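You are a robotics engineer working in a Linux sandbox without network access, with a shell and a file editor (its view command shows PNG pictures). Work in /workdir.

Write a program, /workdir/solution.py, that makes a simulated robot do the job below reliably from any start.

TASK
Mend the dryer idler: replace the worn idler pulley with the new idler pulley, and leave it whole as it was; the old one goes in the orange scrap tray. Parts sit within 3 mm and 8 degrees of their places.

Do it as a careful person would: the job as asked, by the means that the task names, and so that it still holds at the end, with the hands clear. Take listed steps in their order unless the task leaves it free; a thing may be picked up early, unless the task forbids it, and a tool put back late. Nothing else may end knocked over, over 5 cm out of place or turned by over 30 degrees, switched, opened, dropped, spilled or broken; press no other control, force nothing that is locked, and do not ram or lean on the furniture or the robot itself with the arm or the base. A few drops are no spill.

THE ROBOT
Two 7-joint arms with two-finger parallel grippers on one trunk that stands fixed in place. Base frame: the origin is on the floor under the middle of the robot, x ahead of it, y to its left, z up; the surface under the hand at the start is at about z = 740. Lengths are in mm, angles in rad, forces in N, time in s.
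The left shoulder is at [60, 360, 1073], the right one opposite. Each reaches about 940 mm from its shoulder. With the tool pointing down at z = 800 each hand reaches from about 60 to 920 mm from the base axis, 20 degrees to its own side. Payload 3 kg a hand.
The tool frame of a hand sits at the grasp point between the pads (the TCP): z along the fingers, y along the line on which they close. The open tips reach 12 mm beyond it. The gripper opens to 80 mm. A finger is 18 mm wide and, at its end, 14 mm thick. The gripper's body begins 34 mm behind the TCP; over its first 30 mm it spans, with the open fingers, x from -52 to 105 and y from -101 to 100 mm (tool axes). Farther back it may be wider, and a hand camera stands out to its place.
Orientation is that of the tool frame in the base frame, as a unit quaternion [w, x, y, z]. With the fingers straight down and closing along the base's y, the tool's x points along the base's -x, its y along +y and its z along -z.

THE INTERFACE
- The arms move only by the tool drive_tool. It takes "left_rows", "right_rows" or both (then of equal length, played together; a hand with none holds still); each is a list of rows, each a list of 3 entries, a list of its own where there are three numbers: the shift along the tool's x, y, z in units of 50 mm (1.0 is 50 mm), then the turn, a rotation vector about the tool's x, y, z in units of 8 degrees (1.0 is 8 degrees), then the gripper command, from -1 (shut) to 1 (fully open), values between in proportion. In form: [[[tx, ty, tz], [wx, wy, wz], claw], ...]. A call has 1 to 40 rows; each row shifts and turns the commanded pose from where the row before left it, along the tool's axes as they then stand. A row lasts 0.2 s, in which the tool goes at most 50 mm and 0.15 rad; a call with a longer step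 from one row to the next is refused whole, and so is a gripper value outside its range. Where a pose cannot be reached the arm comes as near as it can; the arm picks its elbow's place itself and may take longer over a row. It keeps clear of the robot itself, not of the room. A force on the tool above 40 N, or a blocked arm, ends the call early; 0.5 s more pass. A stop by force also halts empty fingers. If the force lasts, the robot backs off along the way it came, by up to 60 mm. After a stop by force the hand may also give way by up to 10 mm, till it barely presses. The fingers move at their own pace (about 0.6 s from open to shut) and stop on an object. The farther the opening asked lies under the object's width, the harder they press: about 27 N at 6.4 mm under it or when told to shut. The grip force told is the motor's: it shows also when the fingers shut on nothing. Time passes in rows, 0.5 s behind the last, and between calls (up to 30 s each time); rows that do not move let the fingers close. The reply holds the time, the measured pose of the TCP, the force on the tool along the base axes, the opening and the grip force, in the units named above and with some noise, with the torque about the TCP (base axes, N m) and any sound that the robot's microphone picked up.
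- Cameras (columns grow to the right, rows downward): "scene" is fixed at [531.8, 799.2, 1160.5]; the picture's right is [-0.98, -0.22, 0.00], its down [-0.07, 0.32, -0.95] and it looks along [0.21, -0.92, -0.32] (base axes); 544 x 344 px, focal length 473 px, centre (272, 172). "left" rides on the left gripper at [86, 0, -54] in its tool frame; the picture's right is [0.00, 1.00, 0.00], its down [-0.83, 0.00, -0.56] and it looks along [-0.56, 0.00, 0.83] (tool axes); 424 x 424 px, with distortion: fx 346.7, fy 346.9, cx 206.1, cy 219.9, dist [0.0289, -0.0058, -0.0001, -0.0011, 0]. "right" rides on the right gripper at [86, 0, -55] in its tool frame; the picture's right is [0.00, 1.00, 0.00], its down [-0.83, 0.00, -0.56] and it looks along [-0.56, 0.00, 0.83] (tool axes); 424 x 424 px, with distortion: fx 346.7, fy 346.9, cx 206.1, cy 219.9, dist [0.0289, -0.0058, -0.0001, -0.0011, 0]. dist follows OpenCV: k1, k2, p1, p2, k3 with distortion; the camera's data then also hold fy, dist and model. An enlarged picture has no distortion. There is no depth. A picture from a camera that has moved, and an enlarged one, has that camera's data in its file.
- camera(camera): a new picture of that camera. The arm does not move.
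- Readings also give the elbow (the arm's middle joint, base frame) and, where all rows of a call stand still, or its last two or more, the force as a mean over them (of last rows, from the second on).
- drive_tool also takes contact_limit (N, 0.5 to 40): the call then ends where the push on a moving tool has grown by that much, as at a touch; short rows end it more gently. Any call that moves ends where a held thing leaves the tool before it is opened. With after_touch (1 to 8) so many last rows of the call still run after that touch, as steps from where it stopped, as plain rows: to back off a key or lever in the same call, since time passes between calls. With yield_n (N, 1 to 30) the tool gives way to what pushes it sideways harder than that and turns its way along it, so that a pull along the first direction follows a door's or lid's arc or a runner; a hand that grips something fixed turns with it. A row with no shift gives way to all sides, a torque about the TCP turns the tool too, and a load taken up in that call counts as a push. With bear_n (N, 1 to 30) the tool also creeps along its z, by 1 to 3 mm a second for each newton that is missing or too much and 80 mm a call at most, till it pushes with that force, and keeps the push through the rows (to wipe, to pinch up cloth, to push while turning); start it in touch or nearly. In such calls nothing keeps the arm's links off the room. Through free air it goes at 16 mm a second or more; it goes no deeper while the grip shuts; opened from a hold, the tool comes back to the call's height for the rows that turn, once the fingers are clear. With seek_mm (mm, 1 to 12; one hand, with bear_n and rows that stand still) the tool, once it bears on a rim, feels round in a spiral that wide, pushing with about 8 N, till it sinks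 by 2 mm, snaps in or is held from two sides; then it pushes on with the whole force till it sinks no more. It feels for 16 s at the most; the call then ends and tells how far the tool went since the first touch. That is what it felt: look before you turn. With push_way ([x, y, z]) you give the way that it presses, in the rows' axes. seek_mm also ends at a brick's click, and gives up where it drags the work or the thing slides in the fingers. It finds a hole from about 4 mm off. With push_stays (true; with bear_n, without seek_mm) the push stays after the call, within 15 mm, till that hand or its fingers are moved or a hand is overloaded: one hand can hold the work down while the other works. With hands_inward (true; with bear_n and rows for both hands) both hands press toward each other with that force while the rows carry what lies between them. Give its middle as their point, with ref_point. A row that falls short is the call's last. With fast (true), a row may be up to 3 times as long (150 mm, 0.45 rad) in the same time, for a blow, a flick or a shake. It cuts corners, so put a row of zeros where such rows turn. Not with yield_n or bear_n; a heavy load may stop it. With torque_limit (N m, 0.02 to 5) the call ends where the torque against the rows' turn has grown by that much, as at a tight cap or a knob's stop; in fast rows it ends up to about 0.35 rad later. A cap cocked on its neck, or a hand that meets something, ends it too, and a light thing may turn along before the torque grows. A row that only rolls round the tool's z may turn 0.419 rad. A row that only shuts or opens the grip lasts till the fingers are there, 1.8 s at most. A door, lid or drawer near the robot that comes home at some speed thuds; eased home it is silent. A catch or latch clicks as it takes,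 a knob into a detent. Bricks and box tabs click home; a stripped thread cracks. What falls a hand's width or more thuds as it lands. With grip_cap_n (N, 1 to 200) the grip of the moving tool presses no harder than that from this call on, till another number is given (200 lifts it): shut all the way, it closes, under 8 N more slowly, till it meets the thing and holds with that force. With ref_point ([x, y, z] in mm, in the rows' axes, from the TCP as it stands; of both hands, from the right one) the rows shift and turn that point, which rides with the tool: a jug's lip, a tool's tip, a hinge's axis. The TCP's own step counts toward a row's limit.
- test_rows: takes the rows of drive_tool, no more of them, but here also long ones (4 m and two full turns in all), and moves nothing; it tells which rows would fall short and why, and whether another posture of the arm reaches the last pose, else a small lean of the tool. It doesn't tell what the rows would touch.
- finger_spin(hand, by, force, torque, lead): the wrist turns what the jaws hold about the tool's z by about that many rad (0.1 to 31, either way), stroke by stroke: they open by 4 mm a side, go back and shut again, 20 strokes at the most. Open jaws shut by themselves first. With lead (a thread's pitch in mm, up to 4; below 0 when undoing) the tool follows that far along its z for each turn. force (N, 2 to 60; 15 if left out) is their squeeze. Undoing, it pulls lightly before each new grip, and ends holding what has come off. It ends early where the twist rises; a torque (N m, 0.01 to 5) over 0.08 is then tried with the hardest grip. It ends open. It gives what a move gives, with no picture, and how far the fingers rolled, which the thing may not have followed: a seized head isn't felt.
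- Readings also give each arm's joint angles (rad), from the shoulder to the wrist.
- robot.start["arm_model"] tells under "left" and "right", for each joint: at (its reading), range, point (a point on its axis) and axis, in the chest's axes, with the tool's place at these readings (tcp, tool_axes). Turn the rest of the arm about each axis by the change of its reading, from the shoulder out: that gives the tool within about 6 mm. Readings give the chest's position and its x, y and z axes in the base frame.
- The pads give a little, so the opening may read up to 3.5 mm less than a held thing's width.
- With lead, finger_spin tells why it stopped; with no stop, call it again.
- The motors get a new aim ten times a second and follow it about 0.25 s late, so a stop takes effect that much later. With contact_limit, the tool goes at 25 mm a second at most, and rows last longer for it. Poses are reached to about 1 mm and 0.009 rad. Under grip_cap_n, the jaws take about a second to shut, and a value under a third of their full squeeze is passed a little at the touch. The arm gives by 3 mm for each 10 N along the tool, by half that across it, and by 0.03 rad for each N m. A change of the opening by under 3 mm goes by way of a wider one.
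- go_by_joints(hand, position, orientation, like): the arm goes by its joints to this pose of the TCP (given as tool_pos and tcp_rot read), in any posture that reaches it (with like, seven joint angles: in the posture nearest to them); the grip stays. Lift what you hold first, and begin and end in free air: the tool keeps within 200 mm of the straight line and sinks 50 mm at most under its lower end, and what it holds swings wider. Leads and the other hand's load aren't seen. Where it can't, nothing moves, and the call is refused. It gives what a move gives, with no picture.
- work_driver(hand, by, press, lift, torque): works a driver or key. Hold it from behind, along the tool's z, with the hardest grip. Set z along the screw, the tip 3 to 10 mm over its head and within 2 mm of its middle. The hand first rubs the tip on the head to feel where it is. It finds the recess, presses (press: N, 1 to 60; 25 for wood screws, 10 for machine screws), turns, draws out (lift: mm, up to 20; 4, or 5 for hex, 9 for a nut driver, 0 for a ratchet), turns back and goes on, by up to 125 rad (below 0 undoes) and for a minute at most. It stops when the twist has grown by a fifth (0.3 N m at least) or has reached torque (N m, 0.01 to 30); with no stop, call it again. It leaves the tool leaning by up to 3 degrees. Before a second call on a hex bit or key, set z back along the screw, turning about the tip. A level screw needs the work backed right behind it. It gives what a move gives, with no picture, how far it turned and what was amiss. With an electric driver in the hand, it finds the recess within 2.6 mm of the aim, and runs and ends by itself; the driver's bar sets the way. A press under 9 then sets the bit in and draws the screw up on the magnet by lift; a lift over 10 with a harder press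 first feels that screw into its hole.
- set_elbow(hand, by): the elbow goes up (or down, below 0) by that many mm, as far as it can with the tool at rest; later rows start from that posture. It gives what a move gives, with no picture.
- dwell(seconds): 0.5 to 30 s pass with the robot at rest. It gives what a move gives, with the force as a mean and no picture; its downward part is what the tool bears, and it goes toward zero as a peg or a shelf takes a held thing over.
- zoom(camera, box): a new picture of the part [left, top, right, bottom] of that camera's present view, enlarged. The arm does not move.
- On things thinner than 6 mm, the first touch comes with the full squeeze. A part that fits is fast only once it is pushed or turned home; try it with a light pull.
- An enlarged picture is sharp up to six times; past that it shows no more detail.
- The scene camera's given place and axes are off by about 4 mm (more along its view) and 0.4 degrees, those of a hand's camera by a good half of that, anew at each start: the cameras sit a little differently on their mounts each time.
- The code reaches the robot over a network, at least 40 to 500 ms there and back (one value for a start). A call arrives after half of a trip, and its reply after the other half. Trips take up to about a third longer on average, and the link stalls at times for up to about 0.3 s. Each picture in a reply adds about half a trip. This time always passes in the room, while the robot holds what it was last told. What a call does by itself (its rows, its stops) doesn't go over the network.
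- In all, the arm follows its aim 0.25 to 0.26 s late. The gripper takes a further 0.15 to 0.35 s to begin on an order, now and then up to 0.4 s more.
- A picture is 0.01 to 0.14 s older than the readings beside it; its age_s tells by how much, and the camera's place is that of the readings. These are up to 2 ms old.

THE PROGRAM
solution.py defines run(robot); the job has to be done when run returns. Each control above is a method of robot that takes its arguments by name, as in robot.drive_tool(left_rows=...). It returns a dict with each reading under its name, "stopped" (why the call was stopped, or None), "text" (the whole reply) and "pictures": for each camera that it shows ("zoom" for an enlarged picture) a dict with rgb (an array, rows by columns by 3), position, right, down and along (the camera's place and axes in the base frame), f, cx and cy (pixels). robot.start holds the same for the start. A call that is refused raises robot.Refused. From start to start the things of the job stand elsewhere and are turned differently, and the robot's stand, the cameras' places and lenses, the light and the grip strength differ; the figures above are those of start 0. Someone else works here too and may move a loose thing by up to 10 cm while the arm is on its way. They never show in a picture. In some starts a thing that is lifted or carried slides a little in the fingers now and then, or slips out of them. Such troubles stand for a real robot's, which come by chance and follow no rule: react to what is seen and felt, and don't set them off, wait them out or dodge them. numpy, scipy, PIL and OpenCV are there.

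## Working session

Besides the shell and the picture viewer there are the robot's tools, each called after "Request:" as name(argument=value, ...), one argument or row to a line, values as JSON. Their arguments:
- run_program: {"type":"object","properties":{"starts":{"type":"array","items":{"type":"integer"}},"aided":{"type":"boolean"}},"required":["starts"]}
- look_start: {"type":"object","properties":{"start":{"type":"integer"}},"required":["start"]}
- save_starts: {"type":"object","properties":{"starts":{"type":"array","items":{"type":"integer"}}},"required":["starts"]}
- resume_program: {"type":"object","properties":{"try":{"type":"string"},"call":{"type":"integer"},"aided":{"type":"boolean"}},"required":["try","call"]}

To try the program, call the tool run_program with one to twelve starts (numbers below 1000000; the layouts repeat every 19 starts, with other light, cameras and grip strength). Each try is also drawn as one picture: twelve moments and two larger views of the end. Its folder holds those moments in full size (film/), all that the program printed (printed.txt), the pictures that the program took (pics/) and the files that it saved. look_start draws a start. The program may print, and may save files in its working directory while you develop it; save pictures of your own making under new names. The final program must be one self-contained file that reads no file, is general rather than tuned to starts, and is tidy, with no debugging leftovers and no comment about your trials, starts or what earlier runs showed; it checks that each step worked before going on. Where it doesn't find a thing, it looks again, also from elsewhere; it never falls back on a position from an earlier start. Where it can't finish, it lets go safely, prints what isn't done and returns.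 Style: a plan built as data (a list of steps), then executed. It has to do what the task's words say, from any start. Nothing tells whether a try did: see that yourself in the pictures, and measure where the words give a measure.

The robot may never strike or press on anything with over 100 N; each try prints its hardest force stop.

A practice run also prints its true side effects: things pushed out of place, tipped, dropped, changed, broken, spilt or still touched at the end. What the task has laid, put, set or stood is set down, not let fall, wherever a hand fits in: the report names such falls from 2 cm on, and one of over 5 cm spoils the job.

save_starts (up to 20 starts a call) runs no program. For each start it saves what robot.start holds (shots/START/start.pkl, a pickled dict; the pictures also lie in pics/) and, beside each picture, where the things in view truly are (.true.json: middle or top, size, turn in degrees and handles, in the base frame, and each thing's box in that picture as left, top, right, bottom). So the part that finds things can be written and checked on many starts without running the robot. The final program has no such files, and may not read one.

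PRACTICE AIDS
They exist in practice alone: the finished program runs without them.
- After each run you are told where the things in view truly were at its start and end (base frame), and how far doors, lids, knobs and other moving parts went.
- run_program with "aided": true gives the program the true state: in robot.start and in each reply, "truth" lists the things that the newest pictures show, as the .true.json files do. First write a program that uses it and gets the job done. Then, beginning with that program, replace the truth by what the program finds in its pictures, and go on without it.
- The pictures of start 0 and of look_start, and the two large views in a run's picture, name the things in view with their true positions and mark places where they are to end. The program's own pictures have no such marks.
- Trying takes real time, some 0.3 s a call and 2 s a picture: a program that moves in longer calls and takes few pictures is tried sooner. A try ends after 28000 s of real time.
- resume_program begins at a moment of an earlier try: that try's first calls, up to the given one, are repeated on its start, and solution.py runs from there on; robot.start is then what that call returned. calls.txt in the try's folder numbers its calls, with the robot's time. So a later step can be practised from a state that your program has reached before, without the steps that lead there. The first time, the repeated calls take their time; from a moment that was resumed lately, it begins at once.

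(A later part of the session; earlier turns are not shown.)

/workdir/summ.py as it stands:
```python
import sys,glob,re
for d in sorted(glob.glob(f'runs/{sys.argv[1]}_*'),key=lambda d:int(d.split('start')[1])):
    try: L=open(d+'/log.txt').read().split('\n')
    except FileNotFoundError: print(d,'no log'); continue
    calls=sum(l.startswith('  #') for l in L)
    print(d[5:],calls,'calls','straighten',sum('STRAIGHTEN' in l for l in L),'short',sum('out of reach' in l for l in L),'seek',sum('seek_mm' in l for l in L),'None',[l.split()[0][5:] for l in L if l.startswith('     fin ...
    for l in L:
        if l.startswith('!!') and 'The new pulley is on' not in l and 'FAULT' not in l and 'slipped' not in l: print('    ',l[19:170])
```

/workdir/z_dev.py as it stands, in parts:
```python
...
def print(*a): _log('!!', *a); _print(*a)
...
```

Request:
run_program(
  starts=[216,223,224,225,226,227,228,229,230,231,232,233],
  aided=true,
)

```text
start 216: the program ran to its end; ended at 274 s after 156 calls; force stops 0; side effects: none; picture: runs/015_start216/film.png
truly, at the start (base frame, mm): new idler pulley middle [696.0, -165.0, 762.0], turned 11.0 degrees; red retainer cap middle [710.0, 55.0, 804.0], turned -90.0 degrees; worn idler pulley middle [710.0, 55.0, 784.0], turned -90.0 degrees; scrap tray top [710.0, 268.0, 756.0], turned -90.0 degrees; orange scrap tray middle [710.0, 268.0, 767.0], turned -90.0 degrees; idler arm middle [710.0, 90.0, 778.0], turned -90.0 degrees; idler job board middle [700.0, 90.0, 746.0], turned -90.0 degrees; idler leaflet middle [948.0, 166.0, 873.0], turned -92.0 degrees
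truly, at the end (base frame, mm): new idler pulley middle [709.0, 56.0, 784.0], turned 6.0 degrees; red retainer cap middle [710.0, 55.0, 804.0], turned -91.0 degrees; worn idler pulley middle [686.0, 294.0, 767.0], turned 111.0 degrees; scrap tray top [710.0, 268.0, 756.0], turned -90.0 degrees; orange scrap tray middle [710.0, 268.0, 767.0], turned -90.0 degrees; idler arm middle [710.0, 90.0, 778.0], turned -90.0 degrees; idler job board middle [700.0, 90.0, 746.0], turned -90.0 degrees
While trying to pull off the retainer cap and lay it aside: the retainer cap slipped out of the fingers.
While trying to lay the worn pulley in the scrap tray: the worn pulley slipped out of the fingers.
While trying to put the new pulley on the shaft: the new pulley slipped out of the fingers.
The new pulley is on the idler under its cap, and the worn one is in the scrap tray.

start 223: the program ran to its end; ended at 384 s after 202 calls; force stops 0; side effects: none; picture: runs/015_start223/film.png
truly, at the start (base frame, mm): new idler pulley middle [782.0, -289.0, 763.0], turned -168.0 degrees; red retainer cap middle [760.0, -95.0, 804.0], turned -90.0 degrees; worn idler pulley middle [760.0, -95.0, 784.0], turned -90.0 degrees; scrap tray top [760.0, 118.0, 756.0], turned -90.0 degrees; orange scrap tray middle [760.0, 118.0, 767.0], turned -90.0 degrees; idler arm middle [760.0, -60.0, 778.0], turned -90.0 degrees; idler job board middle [750.0, -60.0, 746.0], turned -90.0 degrees
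truly, at the end (base frame, mm): new idler pulley middle [760.0, -95.0, 784.0], turned 34.0 degrees; red retainer cap middle [760.0, -95.0, 804.0], turned 112.0 degrees; worn idler pulley middle [760.0, 119.0, 767.0], turned -100.0 degrees; scrap tray top [760.0, 118.0, 756.0], turned -90.0 degrees
truly, parts that move: second window handle turns from 0 (shut) to 90 (open) degrees: 0 at the start, 0 to 0 on the way, 0 at the end
While trying to pull off the retainer cap and lay it aside: the retainer cap slipped out of the fingers.
While trying to put the new pulley on the shaft: the new pulley slipped out of the fingers.
While trying to press the retainer cap back on: the retainer cap slipped out of the fingers.
The new pulley is on the idler under its cap, and the worn one is in the scrap tray.

start 224: the program ran to its end; ended at 359 s after 202 calls; force stops 0; side effects: none; picture: runs/015_start224/film.png
truly, at the start (base frame, mm): new idler pulley middle [645.0, -304.0, 763.0], turned 99.0 degrees; red retainer cap middle [710.0, -145.0, 804.0], turned -90.0 degrees; worn idler pulley middle [710.0, -145.0, 784.0], turned -90.0 degrees; scrap tray top [710.0, 68.0, 756.0], turned -90.0 degrees; orange scrap tray middle [710.0, 68.0, 767.0], turned -90.0 degrees; idler arm middle [710.0, -110.0, 778.0], turned -90.0 degrees; idler job board middle [700.0, -110.0, 746.0], turned -90.0 degrees; idler leaflet middle [966.0, 4.0, 873.0], turned -92.0 degrees
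truly, at the end (base frame, mm): new idler pulley middle [711.0, -145.0, 784.0], turned 145.0 degrees; red retainer cap middle [710.0, -145.0, 804.0], turned -49.0 degrees; worn idler pulley middle [709.0, 68.0, 767.0], turned -83.0 degrees; scrap tray top [710.0, 68.0, 756.0], turned -90.0 degrees; idler arm middle [710.0, -110.0, 778.0], turned -90.0 degrees; idler job board middle [700.0, -110.0, 746.0], turned -90.0 degrees
While trying to lay the worn pulley in the scrap tray: the worn pulley slipped out of the fingers.
While trying to press the retainer cap back on: the retainer cap slipped out of the fingers.
While trying to press the retainer cap back on: the right arm was stopped in row 2 (right hand): the force on the tool changed by as much as was asked; the commanded pose now lies on the row's line, as far along as the tool got.
While trying to press the retainer cap back on: the right arm falls short.
The new pulley is on the idler under its cap, and the worn one is in the scrap tray.

start 225: the program ran to its end; ended at 304 s after 167 calls; force stops 0; side effects: none; picture: runs/015_start225/film.png
truly, at the start (base frame, mm): new idler pulley middle [694.0, -216.0, 761.0], turned 95.0 degrees; red retainer cap middle [660.0, 5.0, 804.0], turned -90.0 degrees; worn idler pulley middle [660.0, 5.0, 784.0], turned -90.0 degrees; scrap tray top [660.0, 218.0, 756.0], turned -90.0 degrees; orange scrap tray middle [660.0, 218.0, 767.0], turned -90.0 degrees; idler arm middle [660.0, 40.0, 778.0], turned -90.0 degrees; idler job board middle [650.0, 40.0, 746.0], turned -90.0 degrees
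truly, at the end (base frame, mm): new idler pulley middle [660.0, 5.0, 784.0], turned 124.0 degrees; red retainer cap middle [660.0, 5.0, 804.0], turned 27.0 degrees; worn idler pulley middle [669.0, 194.0, 767.0], turned -103.0 degrees; scrap tray top [660.0, 218.0, 756.0], turned -90.0 degrees; orange scrap tray middle [660.0, 218.0, 767.0], turned -90.0 degrees
truly, parts that move: second window handle turns from 0 (shut) to 90 (open) degrees: 0 at the start, 0 to 0 on the way, 0 at the end
While trying to pull off the retainer cap and lay it aside: the retainer cap slipped out of the fingers.
While trying to lay the worn pulley in the scrap tray: the worn pulley slipped out of the fingers.
While trying to put the new pulley on the shaft: the new pulley slipped out of the fingers.
The new pulley is on the idler under its cap, and the worn one is in the scrap tray.

start 226: the program ran to its end; ended at 325 s after 185 calls; force stops 0; side effects: none; picture: runs/015_start226/film.png
truly, at the start (base frame, mm): new idler pulley middle [617.0, 14.0, 763.0], turned -95.0 degrees; red retainer cap middle [710.0, 5.0, 804.0], turned -90.0 degrees; worn idler pulley middle [710.0, 5.0, 784.0], turned -90.0 degrees; scrap tray top [710.0, 218.0, 756.0], turned -90.0 degrees; orange scrap tray middle [710.0, 218.0, 767.0], turned -90.0 degrees; idler arm middle [710.0, 40.0, 778.0], turned -90.0 degrees; idler job board middle [700.0, 40.0, 746.0], turned -90.0 degrees
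truly, at the end (base frame, mm): new idler pulley middle [710.0, 6.0, 784.0], turned 145.0 degrees; red retainer cap middle [710.0, 5.0, 804.0], turned -128.0 degrees; worn idler pulley middle [708.0, 219.0, 767.0], turned -44.0 degrees; scrap tray top [710.0, 218.0, 756.0], turned -90.0 degrees; orange scrap tray middle [710.0, 218.0, 767.0], turned -90.0 degrees
While trying to pull off the retainer cap and lay it aside: the retainer cap slipped out of the fingers.
While trying to lay the worn pulley in the scrap tray: the worn pulley slipped out of the fingers.
While trying to put the new pulley on the shaft: the new pulley slipped out of the fingers.
The new pulley is on the idler under its cap, and the worn one is in the scrap tray.

start 227: the program ran to its end; ended at 436 s after 217 calls; force stops 0; side effects: none; picture: runs/015_start227/film.png
truly, at the start (base frame, mm): new idler pulley middle [705.0, -168.0, 763.0], turned -109.0 degrees; red retainer cap middle [760.0, -45.0, 804.0], turned -90.0 degrees; worn idler pulley middle [760.0, -45.0, 784.0], turned -90.0 degrees; scrap tray top [760.0, 168.0, 756.0], turned -90.0 degrees; orange scrap tray middle [760.0, 168.0, 767.0], turned -90.0 degrees; idler arm middle [760.0, -10.0, 778.0], turned -90.0 degrees; idler job board middle [750.0, -10.0, 746.0], turned -90.0 degrees
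truly, at the end (base frame, mm): new idler pulley middle [760.0, -45.0, 784.0], turned -26.0 degrees; red retainer cap middle [760.0, -45.0, 804.0], turned 164.0 degrees; orange scrap tray middle [760.0, 168.0, 767.0], turned -90.0 degrees
While trying to pull off the retainer cap and lay it aside: the retainer cap slipped out of the fingers.
While trying to lay the worn pulley in the scrap tray: the worn pulley slipped out of the fingers.
While trying to put the new pulley on the shaft: the new pulley slipped out of the fingers.
While trying to press the retainer cap back on: there is no way to take the retainer cap.
The new pulley is on the idler under its cap, and the worn one is in the scrap tray.

start 228: the program ran to its end; ended at 377 s after 211 calls; force stops 0; side effects: none; picture: runs/015_start228/film.png
truly, at the start (base frame, mm): new idler pulley middle [742.0, -196.0, 763.0], turned -173.0 degrees; red retainer cap middle [710.0, -45.0, 804.0], turned -90.0 degrees; worn idler pulley middle [710.0, -45.0, 784.0], turned -90.0 degrees; scrap tray top [710.0, 168.0, 756.0], turned -90.0 degrees; orange scrap tray middle [710.0, 168.0, 767.0], turned -90.0 degrees; idler arm middle [710.0, -10.0, 778.0], turned -90.0 degrees; idler job board middle [700.0, -10.0, 746.0], turned -90.0 degrees; idler leaflet middle [953.0, 141.0, 873.0], turned -92.0 degrees
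truly, at the end (base frame, mm): new idler pulley middle [710.0, -45.0, 784.0], turned -154.0 degrees; red retainer cap middle [710.0, -45.0, 804.0], turned 27.0 degrees; worn idler pulley middle [709.0, 168.0, 767.0], turned -38.0 degrees; scrap tray top [710.0, 168.0, 756.0], turned -90.0 degrees; orange scrap tray middle [710.0, 168.0, 767.0], turned -90.0 degrees
While trying to pull off the retainer cap and lay it aside: the retainer cap slipped out of the fingers.
While trying to lay the worn pulley in the scrap tray: the worn pulley slipped out of the fingers.
While trying to put the new pulley on the shaft: the new pulley slipped out of the fingers.
While trying to put the new pulley on the shaft: the new pulley slipped out of the fingers.
While trying to put the new pulley on the shaft: the new pulley slipped out of the fingers.
The new pulley is on the idler under its cap, and the worn one is in the scrap tray.

start 229: the program ran to its end; ended at 329 s after 180 calls; force stops 0; side effects: none; picture: runs/015_start229/film.png
truly, at the start (base frame, mm): new idler pulley middle [718.0, -161.0, 763.0], turned -164.0 degrees; red retainer cap middle [710.0, 5.0, 804.0], turned -90.0 degrees; worn idler pulley middle [710.0, 5.0, 784.0], turned -90.0 degrees; scrap tray top [710.0, 218.0, 756.0], turned -90.0 degrees; orange scrap tray middle [710.0, 218.0, 767.0], turned -90.0 degrees; idler arm middle [710.0, 40.0, 778.0], turned -90.0 degrees; idler job board middle [700.0, 40.0, 746.0], turned -90.0 degrees
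truly, at the end (base frame, mm): new idler pulley middle [710.0, 6.0, 784.0], turned -104.0 degrees; red retainer cap middle [710.0, 5.0, 804.0], turned -137.0 degrees; worn idler pulley middle [709.0, 218.0, 767.0], turned -55.0 degrees; scrap tray top [710.0, 218.0, 756.0], turned -90.0 degrees; orange scrap tray middle [710.0, 218.0, 767.0], turned -90.0 degrees
While trying to pull off the retainer cap and lay it aside: the retainer cap slipped out of the fingers.
While trying to lay the worn pulley in the scrap tray: the worn pulley slipped out of the fingers.
While trying to put the new pulley on the shaft: the new pulley slipped out of the fingers.
The new pulley is on the idler under its cap, and the worn one is in the scrap tray.

start 230: the program ran to its end; ended at 292 s after 182 calls; force stops 0; side effects: none; picture: runs/015_start230/film.png
truly, at the start (base frame, mm): new idler pulley middle [656.0, -263.0, 763.0], turned 70.0 degrees; red retainer cap middle [760.0, -95.0, 804.0], turned -90.0 degrees; worn idler pulley middle [760.0, -95.0, 784.0], turned -90.0 degrees; scrap tray top [760.0, 118.0, 756.0], turned -90.0 degrees; orange scrap tray middle [760.0, 118.0, 767.0], turned -90.0 degrees; idler arm middle [760.0, -60.0, 778.0], turned -90.0 degrees; idler job board middle [750.0, -60.0, 746.0], turned -90.0 degrees
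truly, at the end (base frame, mm): new idler pulley middle [760.0, -95.0, 784.0], turned 150.0 degrees; red retainer cap middle [760.0, -95.0, 804.0], turned -39.0 degrees; worn idler pulley middle [759.0, 117.0, 767.0], turned -23.0 degrees; scrap tray top [760.0, 119.0, 756.0], turned -90.0 degrees
While trying to pull off the retainer cap and lay it aside: the retainer cap slipped out of the fingers.
While trying to lay the worn pulley in the scrap tray: the worn pulley slipped out of the fingers.
While trying to put the new pulley on the shaft: the new pulley slipped out of the fingers.
The new pulley is on the idler under its cap, and the worn one is in the scrap tray.

start 231: the program ran to its end; ended at 320 s after 185 calls; force stops 0; side effects: none; picture: runs/015_start231/film.png
truly, at the start (base frame, mm): new idler pulley middle [552.0, -26.0, 763.0], turned 7.0 degrees; red retainer cap middle [660.0, 55.0, 804.0], turned -90.0 degrees; worn idler pulley middle [660.0, 55.0, 784.0], turned -90.0 degrees; scrap tray top [660.0, 268.0, 756.0], turned -90.0 degrees; orange scrap tray middle [660.0, 268.0, 767.0], turned -90.0 degrees; idler arm middle [660.0, 90.0, 778.0], turned -90.0 degrees; idler job board middle [650.0, 90.0, 746.0], turned -90.0 degrees; idler leaflet middle [924.0, 203.0, 873.0], turned -92.0 degrees
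truly, at the end (base frame, mm): new idler pulley middle [660.0, 55.0, 784.0], turned -44.0 degrees; red retainer cap middle [660.0, 55.0, 804.0], turned -30.0 degrees; worn idler pulley middle [659.0, 267.0, 767.0], turned -39.0 degrees; scrap tray top [660.0, 268.0, 756.0], turned -90.0 degrees; orange scrap tray middle [660.0, 268.0, 767.0], turned -90.0 degrees; idler arm middle [660.0, 90.0, 778.0], turned -90.0 degrees; idler job board middle [650.0, 90.0, 746.0], turned -90.0 degrees
While trying to lay the worn pulley in the scrap tray: the worn pulley slipped out of the fingers.
While trying to put the new pulley on the shaft: the new pulley slipped out of the fingers.
While trying to put the new pulley on the shaft: the new pulley slipped out of the fingers.
While trying to put the new pulley on the shaft: the new pulley slipped out of the fingers.
The new pulley is on the idler under its cap, and the worn one is in the scrap tray.

start 232: the program ran to its end; ended at 321 s after 158 calls; force stops 0; side effects: none; picture: runs/015_start232/film.png
truly, at the start (base frame, mm): new idler pulley middle [709.0, -178.0, 763.0], turned 102.0 degrees; red retainer cap middle [660.0, 5.0, 804.0], turned -90.0 degrees; worn idler pulley middle [660.0, 5.0, 784.0], turned -90.0 degrees; scrap tray top [660.0, 218.0, 756.0], turned -90.0 degrees; orange scrap tray middle [660.0, 218.0, 767.0], turned -90.0 degrees; idler arm middle [660.0, 40.0, 778.0], turned -90.0 degrees; idler job board middle [650.0, 40.0, 746.0], turned -90.0 degrees
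truly, at the end (base frame, mm): new idler pulley middle [660.0, 5.0, 784.0], turned 90.0 degrees; red retainer cap middle [660.0, 5.0, 804.0], turned -90.0 degrees; worn idler pulley middle [660.0, 218.0, 767.0], turned 67.0 degrees; scrap tray top [660.0, 219.0, 756.0], turned -90.0 degrees; orange scrap tray middle [660.0, 219.0, 767.0], turned -90.0 degrees
truly, parts that move: second window handle turns from 0 (shut) to 90 (open) degrees: 0 at the start, 0 to 0 on the way, 0 at the end
While trying to lay the worn pulley in the scrap tray: the worn pulley slipped out of the fingers.
While trying to put the new pulley on the shaft: the new pulley slipped out of the fingers.
The new pulley is on the idler under its cap, and the worn one is in the scrap tray.

start 233: the program ran to its end; ended at 438 s after 197 calls; force stops 1, the hardest at 40 N; side effects: none; picture: runs/015_start233/film.png
truly, at the start (base frame, mm): new idler pulley middle [659.0, -56.0, 763.0], turned -178.0 degrees; red retainer cap middle [760.0, -45.0, 804.0], turned -90.0 degrees; worn idler pulley middle [760.0, -45.0, 784.0], turned -90.0 degrees; scrap tray top [760.0, 168.0, 756.0], turned -90.0 degrees; orange scrap tray middle [760.0, 168.0, 767.0], turned -90.0 degrees; idler arm middle [760.0, -10.0, 778.0], turned -90.0 degrees; idler job board middle [750.0, -10.0, 746.0], turned -90.0 degrees; idler leaflet middle [1024.0, 94.0, 873.0], turned -92.0 degrees
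truly, at the end (base frame, mm): new idler pulley middle [760.0, -45.0, 784.0], turned -37.0 degrees; red retainer cap middle [760.0, -45.0, 804.0], turned 172.0 degrees; worn idler pulley middle [761.0, 171.0, 767.0], turned 36.0 degrees; orange scrap tray middle [760.0, 168.0, 767.0], turned -90.0 degrees
While trying to pull off the retainer cap and lay it aside: the retainer cap slipped out of the fingers.
While trying to lay the worn pulley in the scrap tray: the worn pulley slipped out of the fingers.
While trying to lay the worn pulley in the scrap tray: the worn pulley slipped out of the fingers.
While trying to put the new pulley on the shaft: the new pulley slipped out of the fingers.
The new pulley is on the idler under its cap, and the worn one is in the scrap tray.
```

```bash
cd /workdir && python summ.py 015 | cut -c1-150 | grep -v 'straighten 0 short 0'; for r in 228 231 233; do echo "== $r"; grep -E 'left the tool|FAULT|above 40|force on the tool (rose|was|exceed)|stopped in' runs/015_start$r/log.txt | grep -v 'as much as' | sed 's/  */ /g' | cut -c1-200; done; grep -h -B7 -A3 'stopped in' runs/015_start233/log.txt | grep -B7 -A3 -i '40' | grep -c .
```

```text
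015_start224 202 calls straighten 0 short 4 seek 0 None ['cap', 'cap', 'cap'] sounds pop snap
     press the retainer cap back on: the right arm was stopped in row 2 (right hand): the force on the tool changed by as much as was asked; the comma
     press the retainer cap back on: the right arm falls short.
     press the retainer cap back on: there is no way to take the retainer cap.
== 228
!! FAULT ('retainer cap', 'pull off the retainer cap and lay it aside') row 4 of 8
!! FAULT ('worn pulley', 'lay the worn pulley in the scrap tray') row 11 of 16
 #98 173.5 r 14 [ 738. -109.3 811.7] hd33 ln0 F [-0.6, 0.4, 0.4] gap 0.0 j0.2,0.9,0.3 stopped in row 9 (right hand): the held thing left the tool; the commanded pose is now the 
 #111 194.9 r 8 [ 741.1 -174.8 804.2] hd20 ln0 F [0.1, 0.3, -0.3] gap 0.0 j0.1,0.8,0.2 stopped in row 8 (right hand): the held thing left the tool; the commanded pose is now the 
!! FAULT ('new pulley', 'put the new pulley on the shaft') row 8 of 13
 #124 214.6 r 16 [735.7 -97.4 823.5] hd39 ln0 F [-0.2, 1.1, 0.1] gap 0.0 j0.2,0.9,0.3 stopped in row 8 (right hand): the held thing left the tool; the commanded pose is now the 
== 231
!! FAULT ('worn pulley', 'lay the worn pulley in the scrap tray') row 10 of 16
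!! FAULT ('new pulley', 'put the new pulley on the shaft') row 1 of 10
 #118 209.8 l 10 [624.4 -4.2 804.6] hd-60 ln0 F [0.8, 0.6, -0.9] gap 0.0 j0.3,0.8,0.3 stopped in row 8 (left hand): the held thing left the tool; the commanded pose is now the 
== 233
!! FAULT ('retainer cap', 'pull off the retainer cap and lay it aside') row 3 of 9
 #82 180.8 l 11 [759.7 -43.6 832.3] hd-80 ln14 F [-0.1, 0.6, 0.2] gap 0.0 j0.3,1.1,0.4 stopped in row 11 (left hand): the held thing left the tool; the commanded pose is now the 
!! FAULT ('worn pulley', 'lay the worn pulley in the scrap tray') row 11 of 16
 #98 217.9 l 1 [759. 169.4 808.1] hd-50 ln14 F [-1.0, 1.3, 3.7] gap 21.6 j0.0,0.8,0.3 stopped in row 1 (left hand): the force on the tool passed its limit at 40 N (the readings ['stops so far: 1, the 
!! FAULT ('new pulley', 'put the new pulley on the shaft') row 8 of 12
 #157 353.5 r 10 [760.1 -45.3 792.9] hd100 ln0 F [-0.8, -0.1, -0.6] gap 55.2 j0.2,1.1,0.4 {'bear_n': 10, 'seek_mm': 4} stopped in row 10 (right hand): it sank and bears again, or is held from two side
48
```

```bash
cd /workdir && awk '/FAULT..\x27worn/{f=1} /== put/{f=0} f' runs/015_start233/log.txt | sed 's/new \[[^]]*\] t[0-9]* | //; s/red *\[[^]]*\] t[0-9]* | //; s/  */ /g; s/\.0\([],]\)/\1/g; s/stopped in row//' | cut -c1-170 | sed -n 10,52p
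```

```text
 #103 227.8 l 4 [751.8 168.7 859.6] hd-0 ln0 F [-0.8, -0.8, 0.7] gap 79.6 j0.3,0.8,0.0 ['stops so far: 1, the hardest at 40 N']
 #104 PIC 37 left new [659, -56, 763] t0 | worn [764, 165, 783] t90
 find_pulley {'worn': True} [763.6 165.1 783.5] tilt 89.9 m0.78 1.9s
 gripping 1 50 left hd40 ln28 0.2s
 gripping 1 50 left hd40 ln28 0.2s
 #105 234.4 l 11 [744.7 145.5 834.5] hd40 ln28 F [-0.2, 0.7, 0.5] gap 68.8 j0.8,0.8,-0.5 ['stops so far: 1, the hardest at 40 N']
 #106 PIC 38 left new [659, -56, 763] t0 | worn [764, 165, 783] t90
 find_held [764.2 165.5 782.6] tilt 88.7 m0.87 0.5s
 #107 238.8 l 11 [761.5 164.2 789.9] hd40 ln28 F [-0.1, -0.2, 0] gap 68.8 j0.7,0.9,-0.5 {'contact_limit': 6} ['stops so far: 1, the hardest at 40 N']
 #108 PIC 39 left new [659, -56, 763] t0 | worn [764, 165, 783] t90
 find_held [763.9 165.4 783.2] tilt 89.4 m0.88 0.4s
 #109 241.3 l 1 [759.6 162. 789.7] hd40 ln28 F [-0.2, -0.1, 0.1] gap 68.8 j0.7,0.9,-0.5 ['stops so far: 1, the hardest at 40 N']
 #110 242.6 l 1 [762.3 163.5 791. ] hd40 ln28 F [-0.4, 0.8, 0.4] gap 68.8 j0.7,0.9,-0.5 ['stops so far: 1, the hardest at 40 N']
 #111 243.8 l 1 [760.9 163. 791.1] hd40 ln28 F [0.7, -1.3, -0.4] gap 68.8 j0.7,0.9,-0.5 ['stops so far: 1, the hardest at 40 N']
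 #112 246.0 l 1 [760.8 162.9 790.9] hd40 ln28 F [-0.3, -0.3, 0.1] gap 55.1 j0.7,0.9,-0.5 ['stops so far: 1, the hardest at 40 N']
 #113 248.7 l 8 [760.7 162.7 819.2] hd40 ln28 F [0.2, 0.1, -0.6] gap 55.1 j0.7,0.9,-0.5 ['stops so far: 1, the hardest at 40 N']
 #114 PIC 40 left new [659, -56, 763] t0 | worn [763, 165, 812] t90
 find_held [763.4 164.8 811.6] tilt 89.9 m0.95 0.4s
 #115 253.5 l 12 [762.6 172. 816.5] hd50 ln32 F [0.3, -0.4, 0.3] gap 55.1 j0.1,1.1,0.1 ['stops so far: 1, the hardest at 40 N']
 #116 PIC 41 left new [659, -56, 763] t0 | worn [759, 168, 809] t150
 find_held [758.8 167.7 809.2] tilt 30.2 m0.97 0.3s
 #117 256.5 l 3 [763.1 171. 796.5] hd50 ln32 F [0, 0, 0.7] gap 55.1 j0.1,1.2,0.1 ['stops so far: 1, the hardest at 40 N']
 #118 257.8 l 1 [762.4 171.3 796. ] hd50 ln32 F [-0.1, 0, -0.5] gap 55.1 j0.1,1.2,0.1 ['stops so far: 1, the hardest at 40 N']
 #119 259.9 l 9 [760.8 170.8 786.3] hd50 ln32 F [0.6, -1.1, 0.8] gap 55.1 j0.1,1.2,0.1 {'contact_limit': 4}  5 (left hand): the force on the tool changed by as much as wa
 #120 261.5 l 1 [760.8 170.8 786.3] hd50 ln32 F [0.5, -1.1, -0.3] gap 68.9 j0.1,1.2,0.1 ['stops so far: 1, the hardest at 40 N']
 #121 263.4 l 4 [760.6 169.6 820.9] hd50 ln32 F [0, 0.4, 0.3] gap 68.9 j0.1,1.1,0.1 ['stops so far: 1, the hardest at 40 N']
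 #122 267.4 l 13 [748.2 167.3 865.5] hd0 ln0 F [0.6, 1.7, -0.5] gap 79.9 j0.3,0.7,0.0 ['stops so far: 1, the hardest at 40 N']
 #123 PIC 42 left new [659, -56, 763] t0 | worn [761, 171, 767] t180
 find_pulley {'worn': True} [760.4 170.8 767.5] tilt 0.8 m0.87 0.4s
```

```bash
cd /workdir && f(){ sed 's/new *\[[^]]*\] t[0-9]* | //; s/ | worn.*//; s/  */ /g; s/\.0\([],]\)/\1/g; s/stopped in row.*as much as.*/TOUCH/; s/right hand out of reach, approached as far as the arm can: //'; }; awk '/FAULT..\x27ret/{f=1} f' runs/015_start224/log.txt | f | cut -c1-190 | awk '/!! While.*stopped/{g=1} {a[NR]=$0} END{for(i=1;i<=NR;i++) if(a[i]~/!! While/ && a[i]!~/slipped/){for(j=i-9;j<=i;j++)print a[j]; print "--"}}'; echo; awk '/== press/{f=1} f' runs/015_start227/log.txt | f | grep -E 'PIC|find|gripp|!!' | cut -c1-120 | head -24
```

```text
 gripping 1 64 right hd1 ln5 0.2s
 gripping 1 64 right hd1 ln5 0.2s
 #140 257.6 r 3 [ 647. -147. 822.7] hd1 ln5 F [1.1, -0.8, -0.4] gap 38.6 j0.3,0.6,0.1 
 #141 PIC 49 right red [648, -150, 765] t90
 find_held [ 648.5 -149.9 767.6] tilt 10.9 m0.70 0.7s
 #142 261.6 r 11 [ 646.6 -149.3 772.6] hd1 ln5 F [0.8, 0, 0.5] gap 38.6 j0.3,0.7,0.1 {'contact_limit': 6} 
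 #143 PIC 50 right red [648, -150, 765] t90
 find_held [ 655.1 -150.4 761.1] tilt 7.2 m0.53 0.6s
 #144 263.9 r 2 [ 650.1 -149.6 770.7] hd1 ln5 F [-1, 0.5, 0.8] gap 38.6 j0.3,0.7,0.1 TOUCH
!! While trying to press the retainer cap back on: the right arm was TOUCH
--
 #161 PIC 56 right red [702, -146, 825] t94
 find_held [ 700.5 -147.5 823.9] tilt 33.4 m0.47 0.6s
 #162 292.4 r 5 [ 719.3 -140.7 831.8] hd20 ln27 F [0.2, -0.1, -0.3] gap 24.5 j0.2,1.2,0.2 
 #163 PIC 57 right red [713, -143, 820] t61
 find_held [ 713.6 -143.2 821. ] tilt 60.9 m0.87 0.6s
 #164 294.4 r 10 [ 719.4 -140.9 831.4] hd20 ln29 F [-0.3, 0.6, 0] gap 24.5 j0.3,1.3,0.1 ['row 1 (row 1: the arm is stretched; short by 1.0 mm and 0.07 rad)']
 #165 295.3 r 9 [ 719.6 -141.1 831.7] hd20 ln29 F [0.2, 0.1, -0.9] gap 24.5 j0.3,1.3,0.1 ['row 1 (row 1: the arm is stretched; short by 1.0 mm and 0.122 rad)']
 #166 296.3 r 9 [ 719.6 -141.1 831.6] hd20 ln29 F [0.1, 0.6, -0.2] gap 24.5 j0.3,1.3,0.1 ['row 1 (row 1: the arm is stretched; short by 1.0 mm and 0.122 rad)']
 #167 297.2 r 9 [ 719.6 -141.1 831.6] hd20 ln29 F [-0.1, 0.7, 0.1] gap 24.5 j0.3,1.3,0.1 ['row 1 (row 1: the arm is stretched; short by 1.0 mm and 0.122 rad)']
!! While trying to press the retainer cap back on: the right arm falls short.
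--

 #133 PIC 46 right red [669, -46, 760] t180
 find_cap [669.1 -45.7 760.4] tilt 177.6 m0.00 0.6s
 gripping 1 None 0.3s
 gripping 10 135 left hd-30 ln28 5.7s
 #136 PIC 47 left red [669, -46, 760] t180
 find_held [670. -45.6 760. ] tilt 179.5 m0.85 0.3s
 #138 PIC 48 left red [669, -46, 760] t180
 find_held [671.3 -46.1 760. ] tilt 178.9 m0.83 0.9s
 #145 PIC 49 left red [670, -43, 789] t180
 find_held [671.1 -42.9 789.1] tilt 178.7 m0.84 0.3s
 #147 PIC 50 left red [652, 61, 799] t106
 find_held [652.8 60. 799.5] tilt 104.9 m0.77 0.4s
 #154 PIC 51 left red [650, 59, 765] t89
 find_cap None 0.6s
 #156 PIC 52 left red [650, 59, 765] t89
 find_cap [652.8 63.3 759.9] tilt 0.0 m0.00 0.6s
 gripping 1 11 right hd40 ln0 0.4s
 gripping 1 11 right hd40 ln0 0.4s
 #159 PIC 53 right red [650, 59, 765] t89
 find_held [649. 57.2 766.5] tilt 11.7 m0.53 0.6s
 #161 PIC 54 right red [650, 59, 765] t89
 find_cap None 0.8s
 #163 PIC 55 right red [650, 59, 765] t89
 find_cap [649.6 58.9 765.2] tilt 87.1 m0.00 0.8s
```

```bash
cd /workdir && python - <<'EOF'
import glob,re,numpy as np
H=[]
for f in sorted(glob.glob('runs/01[045]_*/log.txt')):
    L=open(f).read().split('\n')
    for i,l in enumerate(L[:-3]):
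        m=re.search(r'gap (\d+\.\d)',l)
        if m and 36<float(m[1])<48 and 'PIC' in L[i+1] and 'find_held' in L[i+2] and 'red' in L[i+1]:
            t=re.search(r'red +\[([^]]*)\] t(\d+)',L[i+1]); r=re.search(r'\[([^]]*)\] tilt ([\d.]+) m([\d.]+)',L[i+2])
            if not r: H.append((0,-1,-1,f[5:17],int(t[2]),'contact' in l)); continue
            H.append((float(r[3]),round(float(np.linalg.norm(np.array(eval(t[1]))-np.array(r[1].split(),float))),1),round(abs(float(r[2])-int(t[2]))),f[5:17],int(t[2]),'contact' in l))
print(len(H))
for h in sorted(H)[:22]: print(h)
print([h for h in H if h[0]>0.72 and (h[1]>4 or h[2]>8)])
EOF
```

```text
172
(0.49, 2.9, 78, '015_start224', 90, True)
(0.51, 0.9, 1, '014_start213', 0, True)
(0.53, 2.5, 77, '015_start227', 89, False)
(0.53, 8.1, 83, '015_start224', 90, True)
(0.66, 1.3, 1, '015_start216', 0, True)
(0.66, 1.5, 1, '015_start216', 90, False)
(0.7, 0.5, 0, '014_start219', 89, True)
(0.7, 1.2, 1, '015_start229', 90, True)
(0.7, 2.4, 1, '014_start215', 147, True)
(0.7, 2.6, 79, '015_start224', 90, False)
(0.71, 3.0, 76, '015_start224', 90, False)
(0.72, 7.0, 10, '014_start216', 89, False)
(0.75, 1.2, 2, '015_start232', 0, True)
(0.75, 1.3, 1, '015_start229', 90, False)
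(0.75, 1.7, 1, '015_start225', 0, True)
(0.75, 2.5, 8, '015_start231', 0, False)
(0.77, 1.2, 0, '014_start215', 90, False)
(0.77, 1.4, 1, '014_start215', 90, True)
(0.77, 3.3, 0, '015_start232', 0, False)
(0.78, 1.2, 1, '014_start221', 180, True)
(0.78, 1.4, 1, '015_start228', 180, True)
(0.79, 2.5, 1, '014_start215', 180, True)
[(0.86, 1.8, 10, '014_start209', 0, False), (0.92, 3.9, 9, '014_start215', 0, False), (0.87, 2.6, 9, '014_start221', 0, False), (0.94, 0.8, 9, '014_start221', 90, True), (0.87, 3.3, 9, '014_start222', 0, False), (0.84, 4.2, 2, '015_start216', 0, False), (0.91, 4.3, 1, '015_start226', 0, False), (0.87, 2.6, 9, '015_start227', 0, False)]
```

```bash
cd /workdir && cat build.sh && wc -l src/*.py && cat src/a_geometry.py src/b_vision.py
```

```text
#!/bin/sh
cd /workdir
if [ "$1" = final ]; then cat src/*.py > solution.py; elif [ "$1" = fault ]; then cat src/*.py z_dev.py z_fault.py > solution.py; else cat src/*.py z_dev.py > solution.py; fi
python -c "import ast;ast.parse(open('solution.py').read())" && wc -l solution.py
  112 src/a_geometry.py
  214 src/b_vision.py
  281 src/c_finders.py
  166 src/d_arm.py
  139 src/e_bench.py
  475 src/f_job.py
 1387 total
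from contextlib import suppress
from dataclasses import dataclass, field, replace
from functools import partial
from typing import Callable

import cv2
import numpy as np
from scipy.optimize import least_squares
from scipy.spatial.transform import Rotation

UP = np.array([0.0, 0.0, 1.0])


# ---------------------------------------------------------------- geometry

def unit(v):
    return v / np.maximum(np.linalg.norm(v, axis=-1, keepdims=True), 1e-9)


def turn(rotvec):
    return Rotation.from_rotvec(rotvec).as_matrix()


def rotvec_of(matrix):
    return Rotation.from_matrix(matrix).as_rotvec()


def level(degrees):
    """The horizontal unit vector with this heading."""
    return np.array([np.cos(np.radians(degrees)), np.sin(np.radians(degrees)), 0.0])


def heading_of(v):
    return np.degrees(np.arctan2(v[1], v[0]))


def angle_between(a, b):
    return np.degrees(np.arccos(np.clip(a @ b, -1.0, 1.0)))


def swing(a, b):
    """The least rotation that takes the unit vector a to b."""
    return turn(unit(np.cross(a, b)) * np.radians(angle_between(a, b)))


def across(axis):
    """Two unit vectors square to the axis and to each other."""
    u = unit(np.cross(axis, np.eye(3)[np.argmin(np.abs(axis))]))
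    return u, np.cross(axis, u)


def flat_distance(a, b):
    return np.linalg.norm((a - b)[..., :2], axis=-1)


def tool_axes(heading, lean=0.0):
    """Fingers down, then leaning out along the heading; the camera is behind them."""
    down = np.diag([-1.0, 1.0, -1.0])
    return turn(UP * np.radians(heading)) @ turn([0.0, -np.radians(lean), 0.0]) @ down


@dataclass(frozen=True)
class Pose:
    """Where a round part is, and how well a picture bore that out."""
    centre: np.ndarray
    axis: np.ndarray = field(default_factory=UP.copy)
    match: float = 0.0

    @property
    def tilt(self):
        return angle_between(self.axis, UP)


@dataclass(frozen=True)
class Tool:
    """A pose of a hand's TCP."""
    position: np.ndarray
    axes: np.ndarray

    @property
    def heading(self):
        return heading_of(np.cross(self.axes[:, 1], UP))

    @property
    def lean(self):
        return angle_between(self.axes[:, 2], -UP)

    def shifted(self, by):
        return Tool(self.position + by, self.axes)

    def backed(self, distance):
        return self.shifted(-distance * self.axes[:, 2])

    def place(self, points):
        return self.position + points @ self.axes.T

    def to_base(self, pose):
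        return Pose(self.place(pose.centre), self.axes @ pose.axis)

    def to_tool(self, pose):
        return Pose((pose.centre - self.position) @ self.axes, pose.axis @ self.axes)


def between(a, b, step):
    """Tool poses from a (left out) to b; the wrist turns by way of straight ahead."""
    first, last = np.radians([a.heading, b.heading])
    rest = turn(-first * UP) @ a.axes
    tip = rotvec_of(turn(-last * UP) @ b.axes @ rest.T)
    way = b.position - a.position
    count = int(max(np.linalg.norm(way) / step, (abs(last - first) + np.linalg.norm(tip)) / 0.12))
    return [Tool(a.position + s * way, turn((first + s * (last - first)) * UP) @ turn(s * tip) @ rest)
            for s in np.linspace(0, 1, count + 2)[1:]]


# ---------------------------------------------------------------- the parts

@dataclass(frozen=True)
class Shape:
    """A turned part: solids are (radius, low, high), rings are edges (radius, height)."""
    solids: tuple
    rings: tuple

    @property
    def radius(self):
        return max(r for r, _, _ in self.solids)

    @property
    def top(self):
        return max(high for _, _, high in self.solids)

    def half_height(self, axis):
        return self.top * abs(axis[2]) + self.radius * np.hypot(axis[0], axis[1])

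    def under(self, other, height):
        return Shape(self.solids + tuple((r, a + height, b + height) for r, a, b in other.solids),
                     self.rings + tuple((r, h + height) for r, h in other.rings))


PULLEY = Shape(((28, 9, 11), (25, -9, 9), (28, -11, -9)),
               ((28, 11), (22.85, 11), (12.1, 11), (7.8, 11), (27.9, -11.2)))
CAP = Shape(((12.9, -7.6, 6.6), (11.4, 6.6, 8)), ((12.85, -7.7), (12.9, 6.6), (11.4, 8), (7, -8)))
# Heights on the shaft count from the middle of a seated pulley.
SHAFT = Shape(((6.3, -11, 17), (6.4, 17, 19.3), (10.4, -13, -11)),
              ((10.4, -10.3), (6.4, 19.3), (4.7, 21.2)))
SHAFT_TIP = 21.0
CAP_SEAT = 20.0
OPEN_PULLEY = PULLEY.under(Shape(((6, 11, 17), (6.4, 17, 19.5)), ((6.4, 19.3),)), 0)
CAPPED_PULLEY = PULLEY.under(CAP, CAP_SEAT)


def outline(shape, pose, eye, spacing=2.5):
    """The points of the part's edges that the eye sees, with their tangents."""
    u, v = across(pose.axis)
    frame = np.array([u, v, pose.axis])
    eye = frame @ (eye - pose.centre)
    points, tangents = [], []
    for r, h in shape.rings:
        a = np.linspace(0, 2 * np.pi, max(16, int(2 * np.pi * r / spacing)), endpoint=False)
        points.append(np.c_[r * np.cos(a), r * np.sin(a), np.full_like(a, h)])
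        tangents.append(np.c_[-np.sin(a), np.cos(a), np.zeros_like(a)])
    away = np.hypot(eye[0], eye[1])
    for r, low, high in shape.solids:
        if high - low > 5 and away > r:
            h = np.arange(low + 1, high - 0.5, spacing)
            for a in np.arctan2(eye[1], eye[0]) + np.arccos(r / away) * np.array([-1, 1]):
                points.append(np.c_[np.tile([r * np.cos(a), r * np.sin(a)], (len(h), 1)), h])
                tangents.append(np.tile(UP, (len(h), 1)))
    points, tangents = np.vstack(points), np.vstack(tangents)
    ray = unit(eye - points)
    seen = np.ones(len(points), bool)
    for r, low, high in shape.solids:
        ends = (np.array([[low + 0.1], [high - 0.1]]) - points[:, 2]) / (ray[:, 2] + 1e-9)
        nearest = -np.sum(points[:, :2] * ray[:, :2], 1) / (np.sum(ray[:, :2] ** 2, 1) + 1e-9)
        first, last = np.maximum(ends.min(0), 0), ends.max(0)
        at = points + np.clip(nearest, first, np.maximum(first, last))[:, None] * ray
        seen &= (last <= first) | (np.hypot(at[:, 0], at[:, 1]) > r - 0.1)
    return pose.centre + points[seen] @ frame, tangents[seen] @ frame


# ---------------------------------------------------------------- pictures

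EDGE_WAYS = 8


def sample(image, pixels):
    grid = np.asarray(pixels, np.float32).reshape(1, -1, 2)
    values = cv2.remap(image, grid, None, cv2.INTER_LINEAR, borderMode=cv2.BORDER_REPLICATE)
    return values.reshape(np.shape(pixels)[:-1] + image.shape[2:])


class View:
    """A hand camera's picture; mount is the shift, in its own axes, that corrects its place."""

    def __init__(self, picture, tool, gap, mount):
        self.rgb = cv2.GaussianBlur(np.asarray(picture["rgb"], np.float32), (0, 0), 0.7)
        self.tone = np.log(self.rgb + 20)
        self.focal = np.array([picture["f"], picture.get("fy", picture["f"])])
        self.middle = np.array([picture["cx"], picture["cy"]]) - 0.5
        self.dist = np.array(picture.get("dist", np.zeros(5)), float)
        self.axes = np.array([picture["right"], picture["down"], picture["along"]], float).T
        self.eye = np.array(picture["position"], float) + self.axes @ mount
        self.tool = tool
        self.free = self._without_fingers(gap)
        self._edges = None

    def project(self, points):
        local = (points - self.eye) @ self.axes
        x, y = np.moveaxis(local[..., :2] / np.maximum(local[..., 2:], 1.0), -1, 0)
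        k1, k2, p1, p2, k3 = self.dist
        rr = np.minimum(x * x + y * y, 2.0)
        bulge = 1 + rr * (k1 + rr * (k2 + rr * k3))
        bent = np.stack([x * bulge + 2 * p1 * x * y + p2 * (rr + 2 * x * x),
                         y * bulge + 2 * p2 * x * y + p1 * (rr + 2 * y * y)], -1)
        return bent * self.focal + self.middle

    def rays(self, pixels):
        bent = (np.reshape(pixels, (-1, 1, 2)) - self.middle) / self.focal
        xy = cv2.undistortPoints(bent, np.eye(3), self.dist).reshape(-1, 2)
        rays = unit(np.c_[xy, np.ones(len(xy))]) @ self.axes.T
        return rays.reshape(np.shape(pixels)[:-1] + (3,))

    def at_height(self, pixels, z):
        rays = self.rays(pixels)
        return self.eye + rays * (z - self.eye[2]) / np.minimum(rays[..., 2:], -0.05)

    def shows(self, pixels):
        return sample(self.free, pixels) > 0.9

    def normals(self, points, tangents):
        pixels = self.project(points)
        along = unit(self.project(points + 0.1 * tangents) - pixels)
        return pixels, np.c_[-along[:, 1], along[:, 0]]

    def _without_fingers(self, gap):
        free = np.zeros(self.rgb.shape[:2], np.float32)
        free[2:-2, 2:-2] = 1
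        for side in (-1, 1):
            for profile in (((0, 11), (15, 11), (17, -8), (0, -8)),
                            ((5, -6), (18, -6), (34, -30), (20, -30))):
                corners = np.array([[x, side * (gap / 2 + y), z]
                                    for x in (-10, 10) for y, z in profile])
                pixels = self.project(self.tool.place(corners))
                cv2.fillConvexPoly(free, cv2.convexHull(np.int32(pixels)), 0)
        return free

    def edges(self):
        """For each edge direction, how near each pixel is to such an edge (0 to 1)."""
        if self._edges is None:
            gx, gy = (cv2.Sobel(self.tone, -1, *d, scale=1 / 8) for d in ((1, 0), (0, 1)))
            xx, yy, xy = (gx * gx).mean(2), (gy * gy).mean(2), (gx * gy).mean(2)
            strength, way = np.sqrt(xx + yy), np.arctan2(2 * xy, xx - yy) / 2
            grid = np.dstack(np.meshgrid(*map(np.arange, strength.shape[::-1]))).astype(np.float32)
            step = np.dstack([np.cos(way), np.sin(way)])
            ahead, behind = (cv2.remap(strength, grid + s * step, None, cv2.INTER_LINEAR)
                             for s in (1, -1))
            ridge = (strength >= np.maximum(ahead, behind)) * strength ** 2
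            ridge = ridge / (ridge + 0.015 ** 2) * self.free
            maps = [ridge * np.cos(way - k * np.pi / EDGE_WAYS) ** 12 for k in range(EDGE_WAYS)]
            self._edges = np.array([cv2.GaussianBlur(cv2.dilate(np.float32(m), np.ones((3, 3))),
                                                     (0, 0), 0.8) for m in maps])
        return self._edges


def slide(view, shape, pose, reach):
    """Slides the outline over the picture, up to reach pixels; gives the best fitting pose."""
    pixels, normals = view.normals(*outline(shape, pose, view.eye, 4.0))
    way = np.round(np.arctan2(normals[:, 1], normals[:, 0]) / np.pi * EDGE_WAYS).astype(int)
    edges = view.edges()
    height, width = view.free.shape
    total, count = np.zeros((2, 2 * reach + 1, 2 * reach + 1), np.float32)
    for (x, y), k in zip(np.round(pixels).astype(int) - reach, way % EDGE_WAYS):
        x0, y0 = max(x, 0), max(y, 0)
        x1, y1 = min(x + 2 * reach + 1, width), min(y + 2 * reach + 1, height)
        if x1 > x0 and y1 > y0:
            total[y0 - y:y1 - y, x0 - x:x1 - x] += edges[k, y0:y1, x0:x1]
            count[y0 - y:y1 - y, x0 - x:x1 - x] += view.free[y0:y1, x0:x1]
    score = total / np.maximum(count, 0.8 * len(pixels))
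    row, column = np.unravel_index(np.argmax(score), score.shape)
    pixel = view.project(pose.centre) + [column - reach, row - reach]
    return pixel, float(score[row, column])


def nearest_edges(view, shape, pose, spread):
    """For each outline point: the edge pixel found beside it, the normal and a weight."""
    points, tangents = outline(shape, pose, view.eye)
    pixels, normals = view.normals(points, tangents)
    shown = view.shows(pixels)
    total = len(points)
    points, pixels, normals = points[shown], pixels[shown], normals[shown]
    if len(points) < 12:
        return None
    steps = np.arange(-2.5 * spread - 1, 2.5 * spread + 1.01, 0.5)
    profile = sample(view.tone, pixels[:, None] + steps[:, None] * normals[:, None])
    slope = np.sqrt(np.mean((profile[:, 2:] - profile[:, :-2]) ** 2, 2))
    before, here, after = slope[:, :-2], slope[:, 1:-1], slope[:, 2:]
    offset = steps[2:-2] + 0.25 * (after - before) / np.maximum(2 * here - before - after, 1e-6)
    clear = ((here >= before) & (here > after)) * here ** 2 / (here ** 2 + 0.012 ** 2)
    best = np.argmax(clear * here ** 0.3 * np.exp(-0.5 * (steps[2:-2] / spread) ** 2), 1)
    offset, clear = (a[np.arange(len(best)), best] for a in (offset, clear))
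    offset = np.where(clear > 0, offset, 0)
    match = np.sum(clear * (np.abs(offset) < 1.0)) / max(len(points), 0.6 * total)
    return points, pixels + offset[:, None] * normals, normals, clear, match


def refine(view, shape, pose, slack=(20.0, 20.0, 20.0), tilt=0.5):
    """Fits the outline to the edges; slack (mm) and tilt (rad) tell how far pose is trusted."""
    first = pose
    for spread in (3.0, 2.0, 1.5, 1.0, 1.0):
        edges = nearest_edges(view, shape, pose, spread)
        if edges is None:
            return replace(first, match=0.0)
        points, pixels, normals, clear, _ = edges
        ways = np.array(across(pose.axis))

        def misfit(x):
            tip = turn(x[3:] @ ways)
            moved = (points - pose.centre) @ tip.T + pose.centre + x[:3]
            error = np.sum((view.project(moved) - pixels) * normals, 1)
            return np.r_[error * clear / np.sqrt(1 + np.abs(2 * error / spread) ** 1.6),
                         (pose.centre + x[:3] - first.centre) / slack,
                         (tip @ pose.axis - first.axis) / tilt]

        x = least_squares(misfit, np.zeros(5), x_scale=[1, 1, 1, 0.02, 0.02], max_nfev=6).x
        pose = Pose(pose.centre + x[:3], turn(x[3:] @ ways) @ pose.axis)
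    edges = nearest_edges(view, shape, pose, 1.0)
    return replace(pose, match=float(edges[4]) if edges else 0.0)
```

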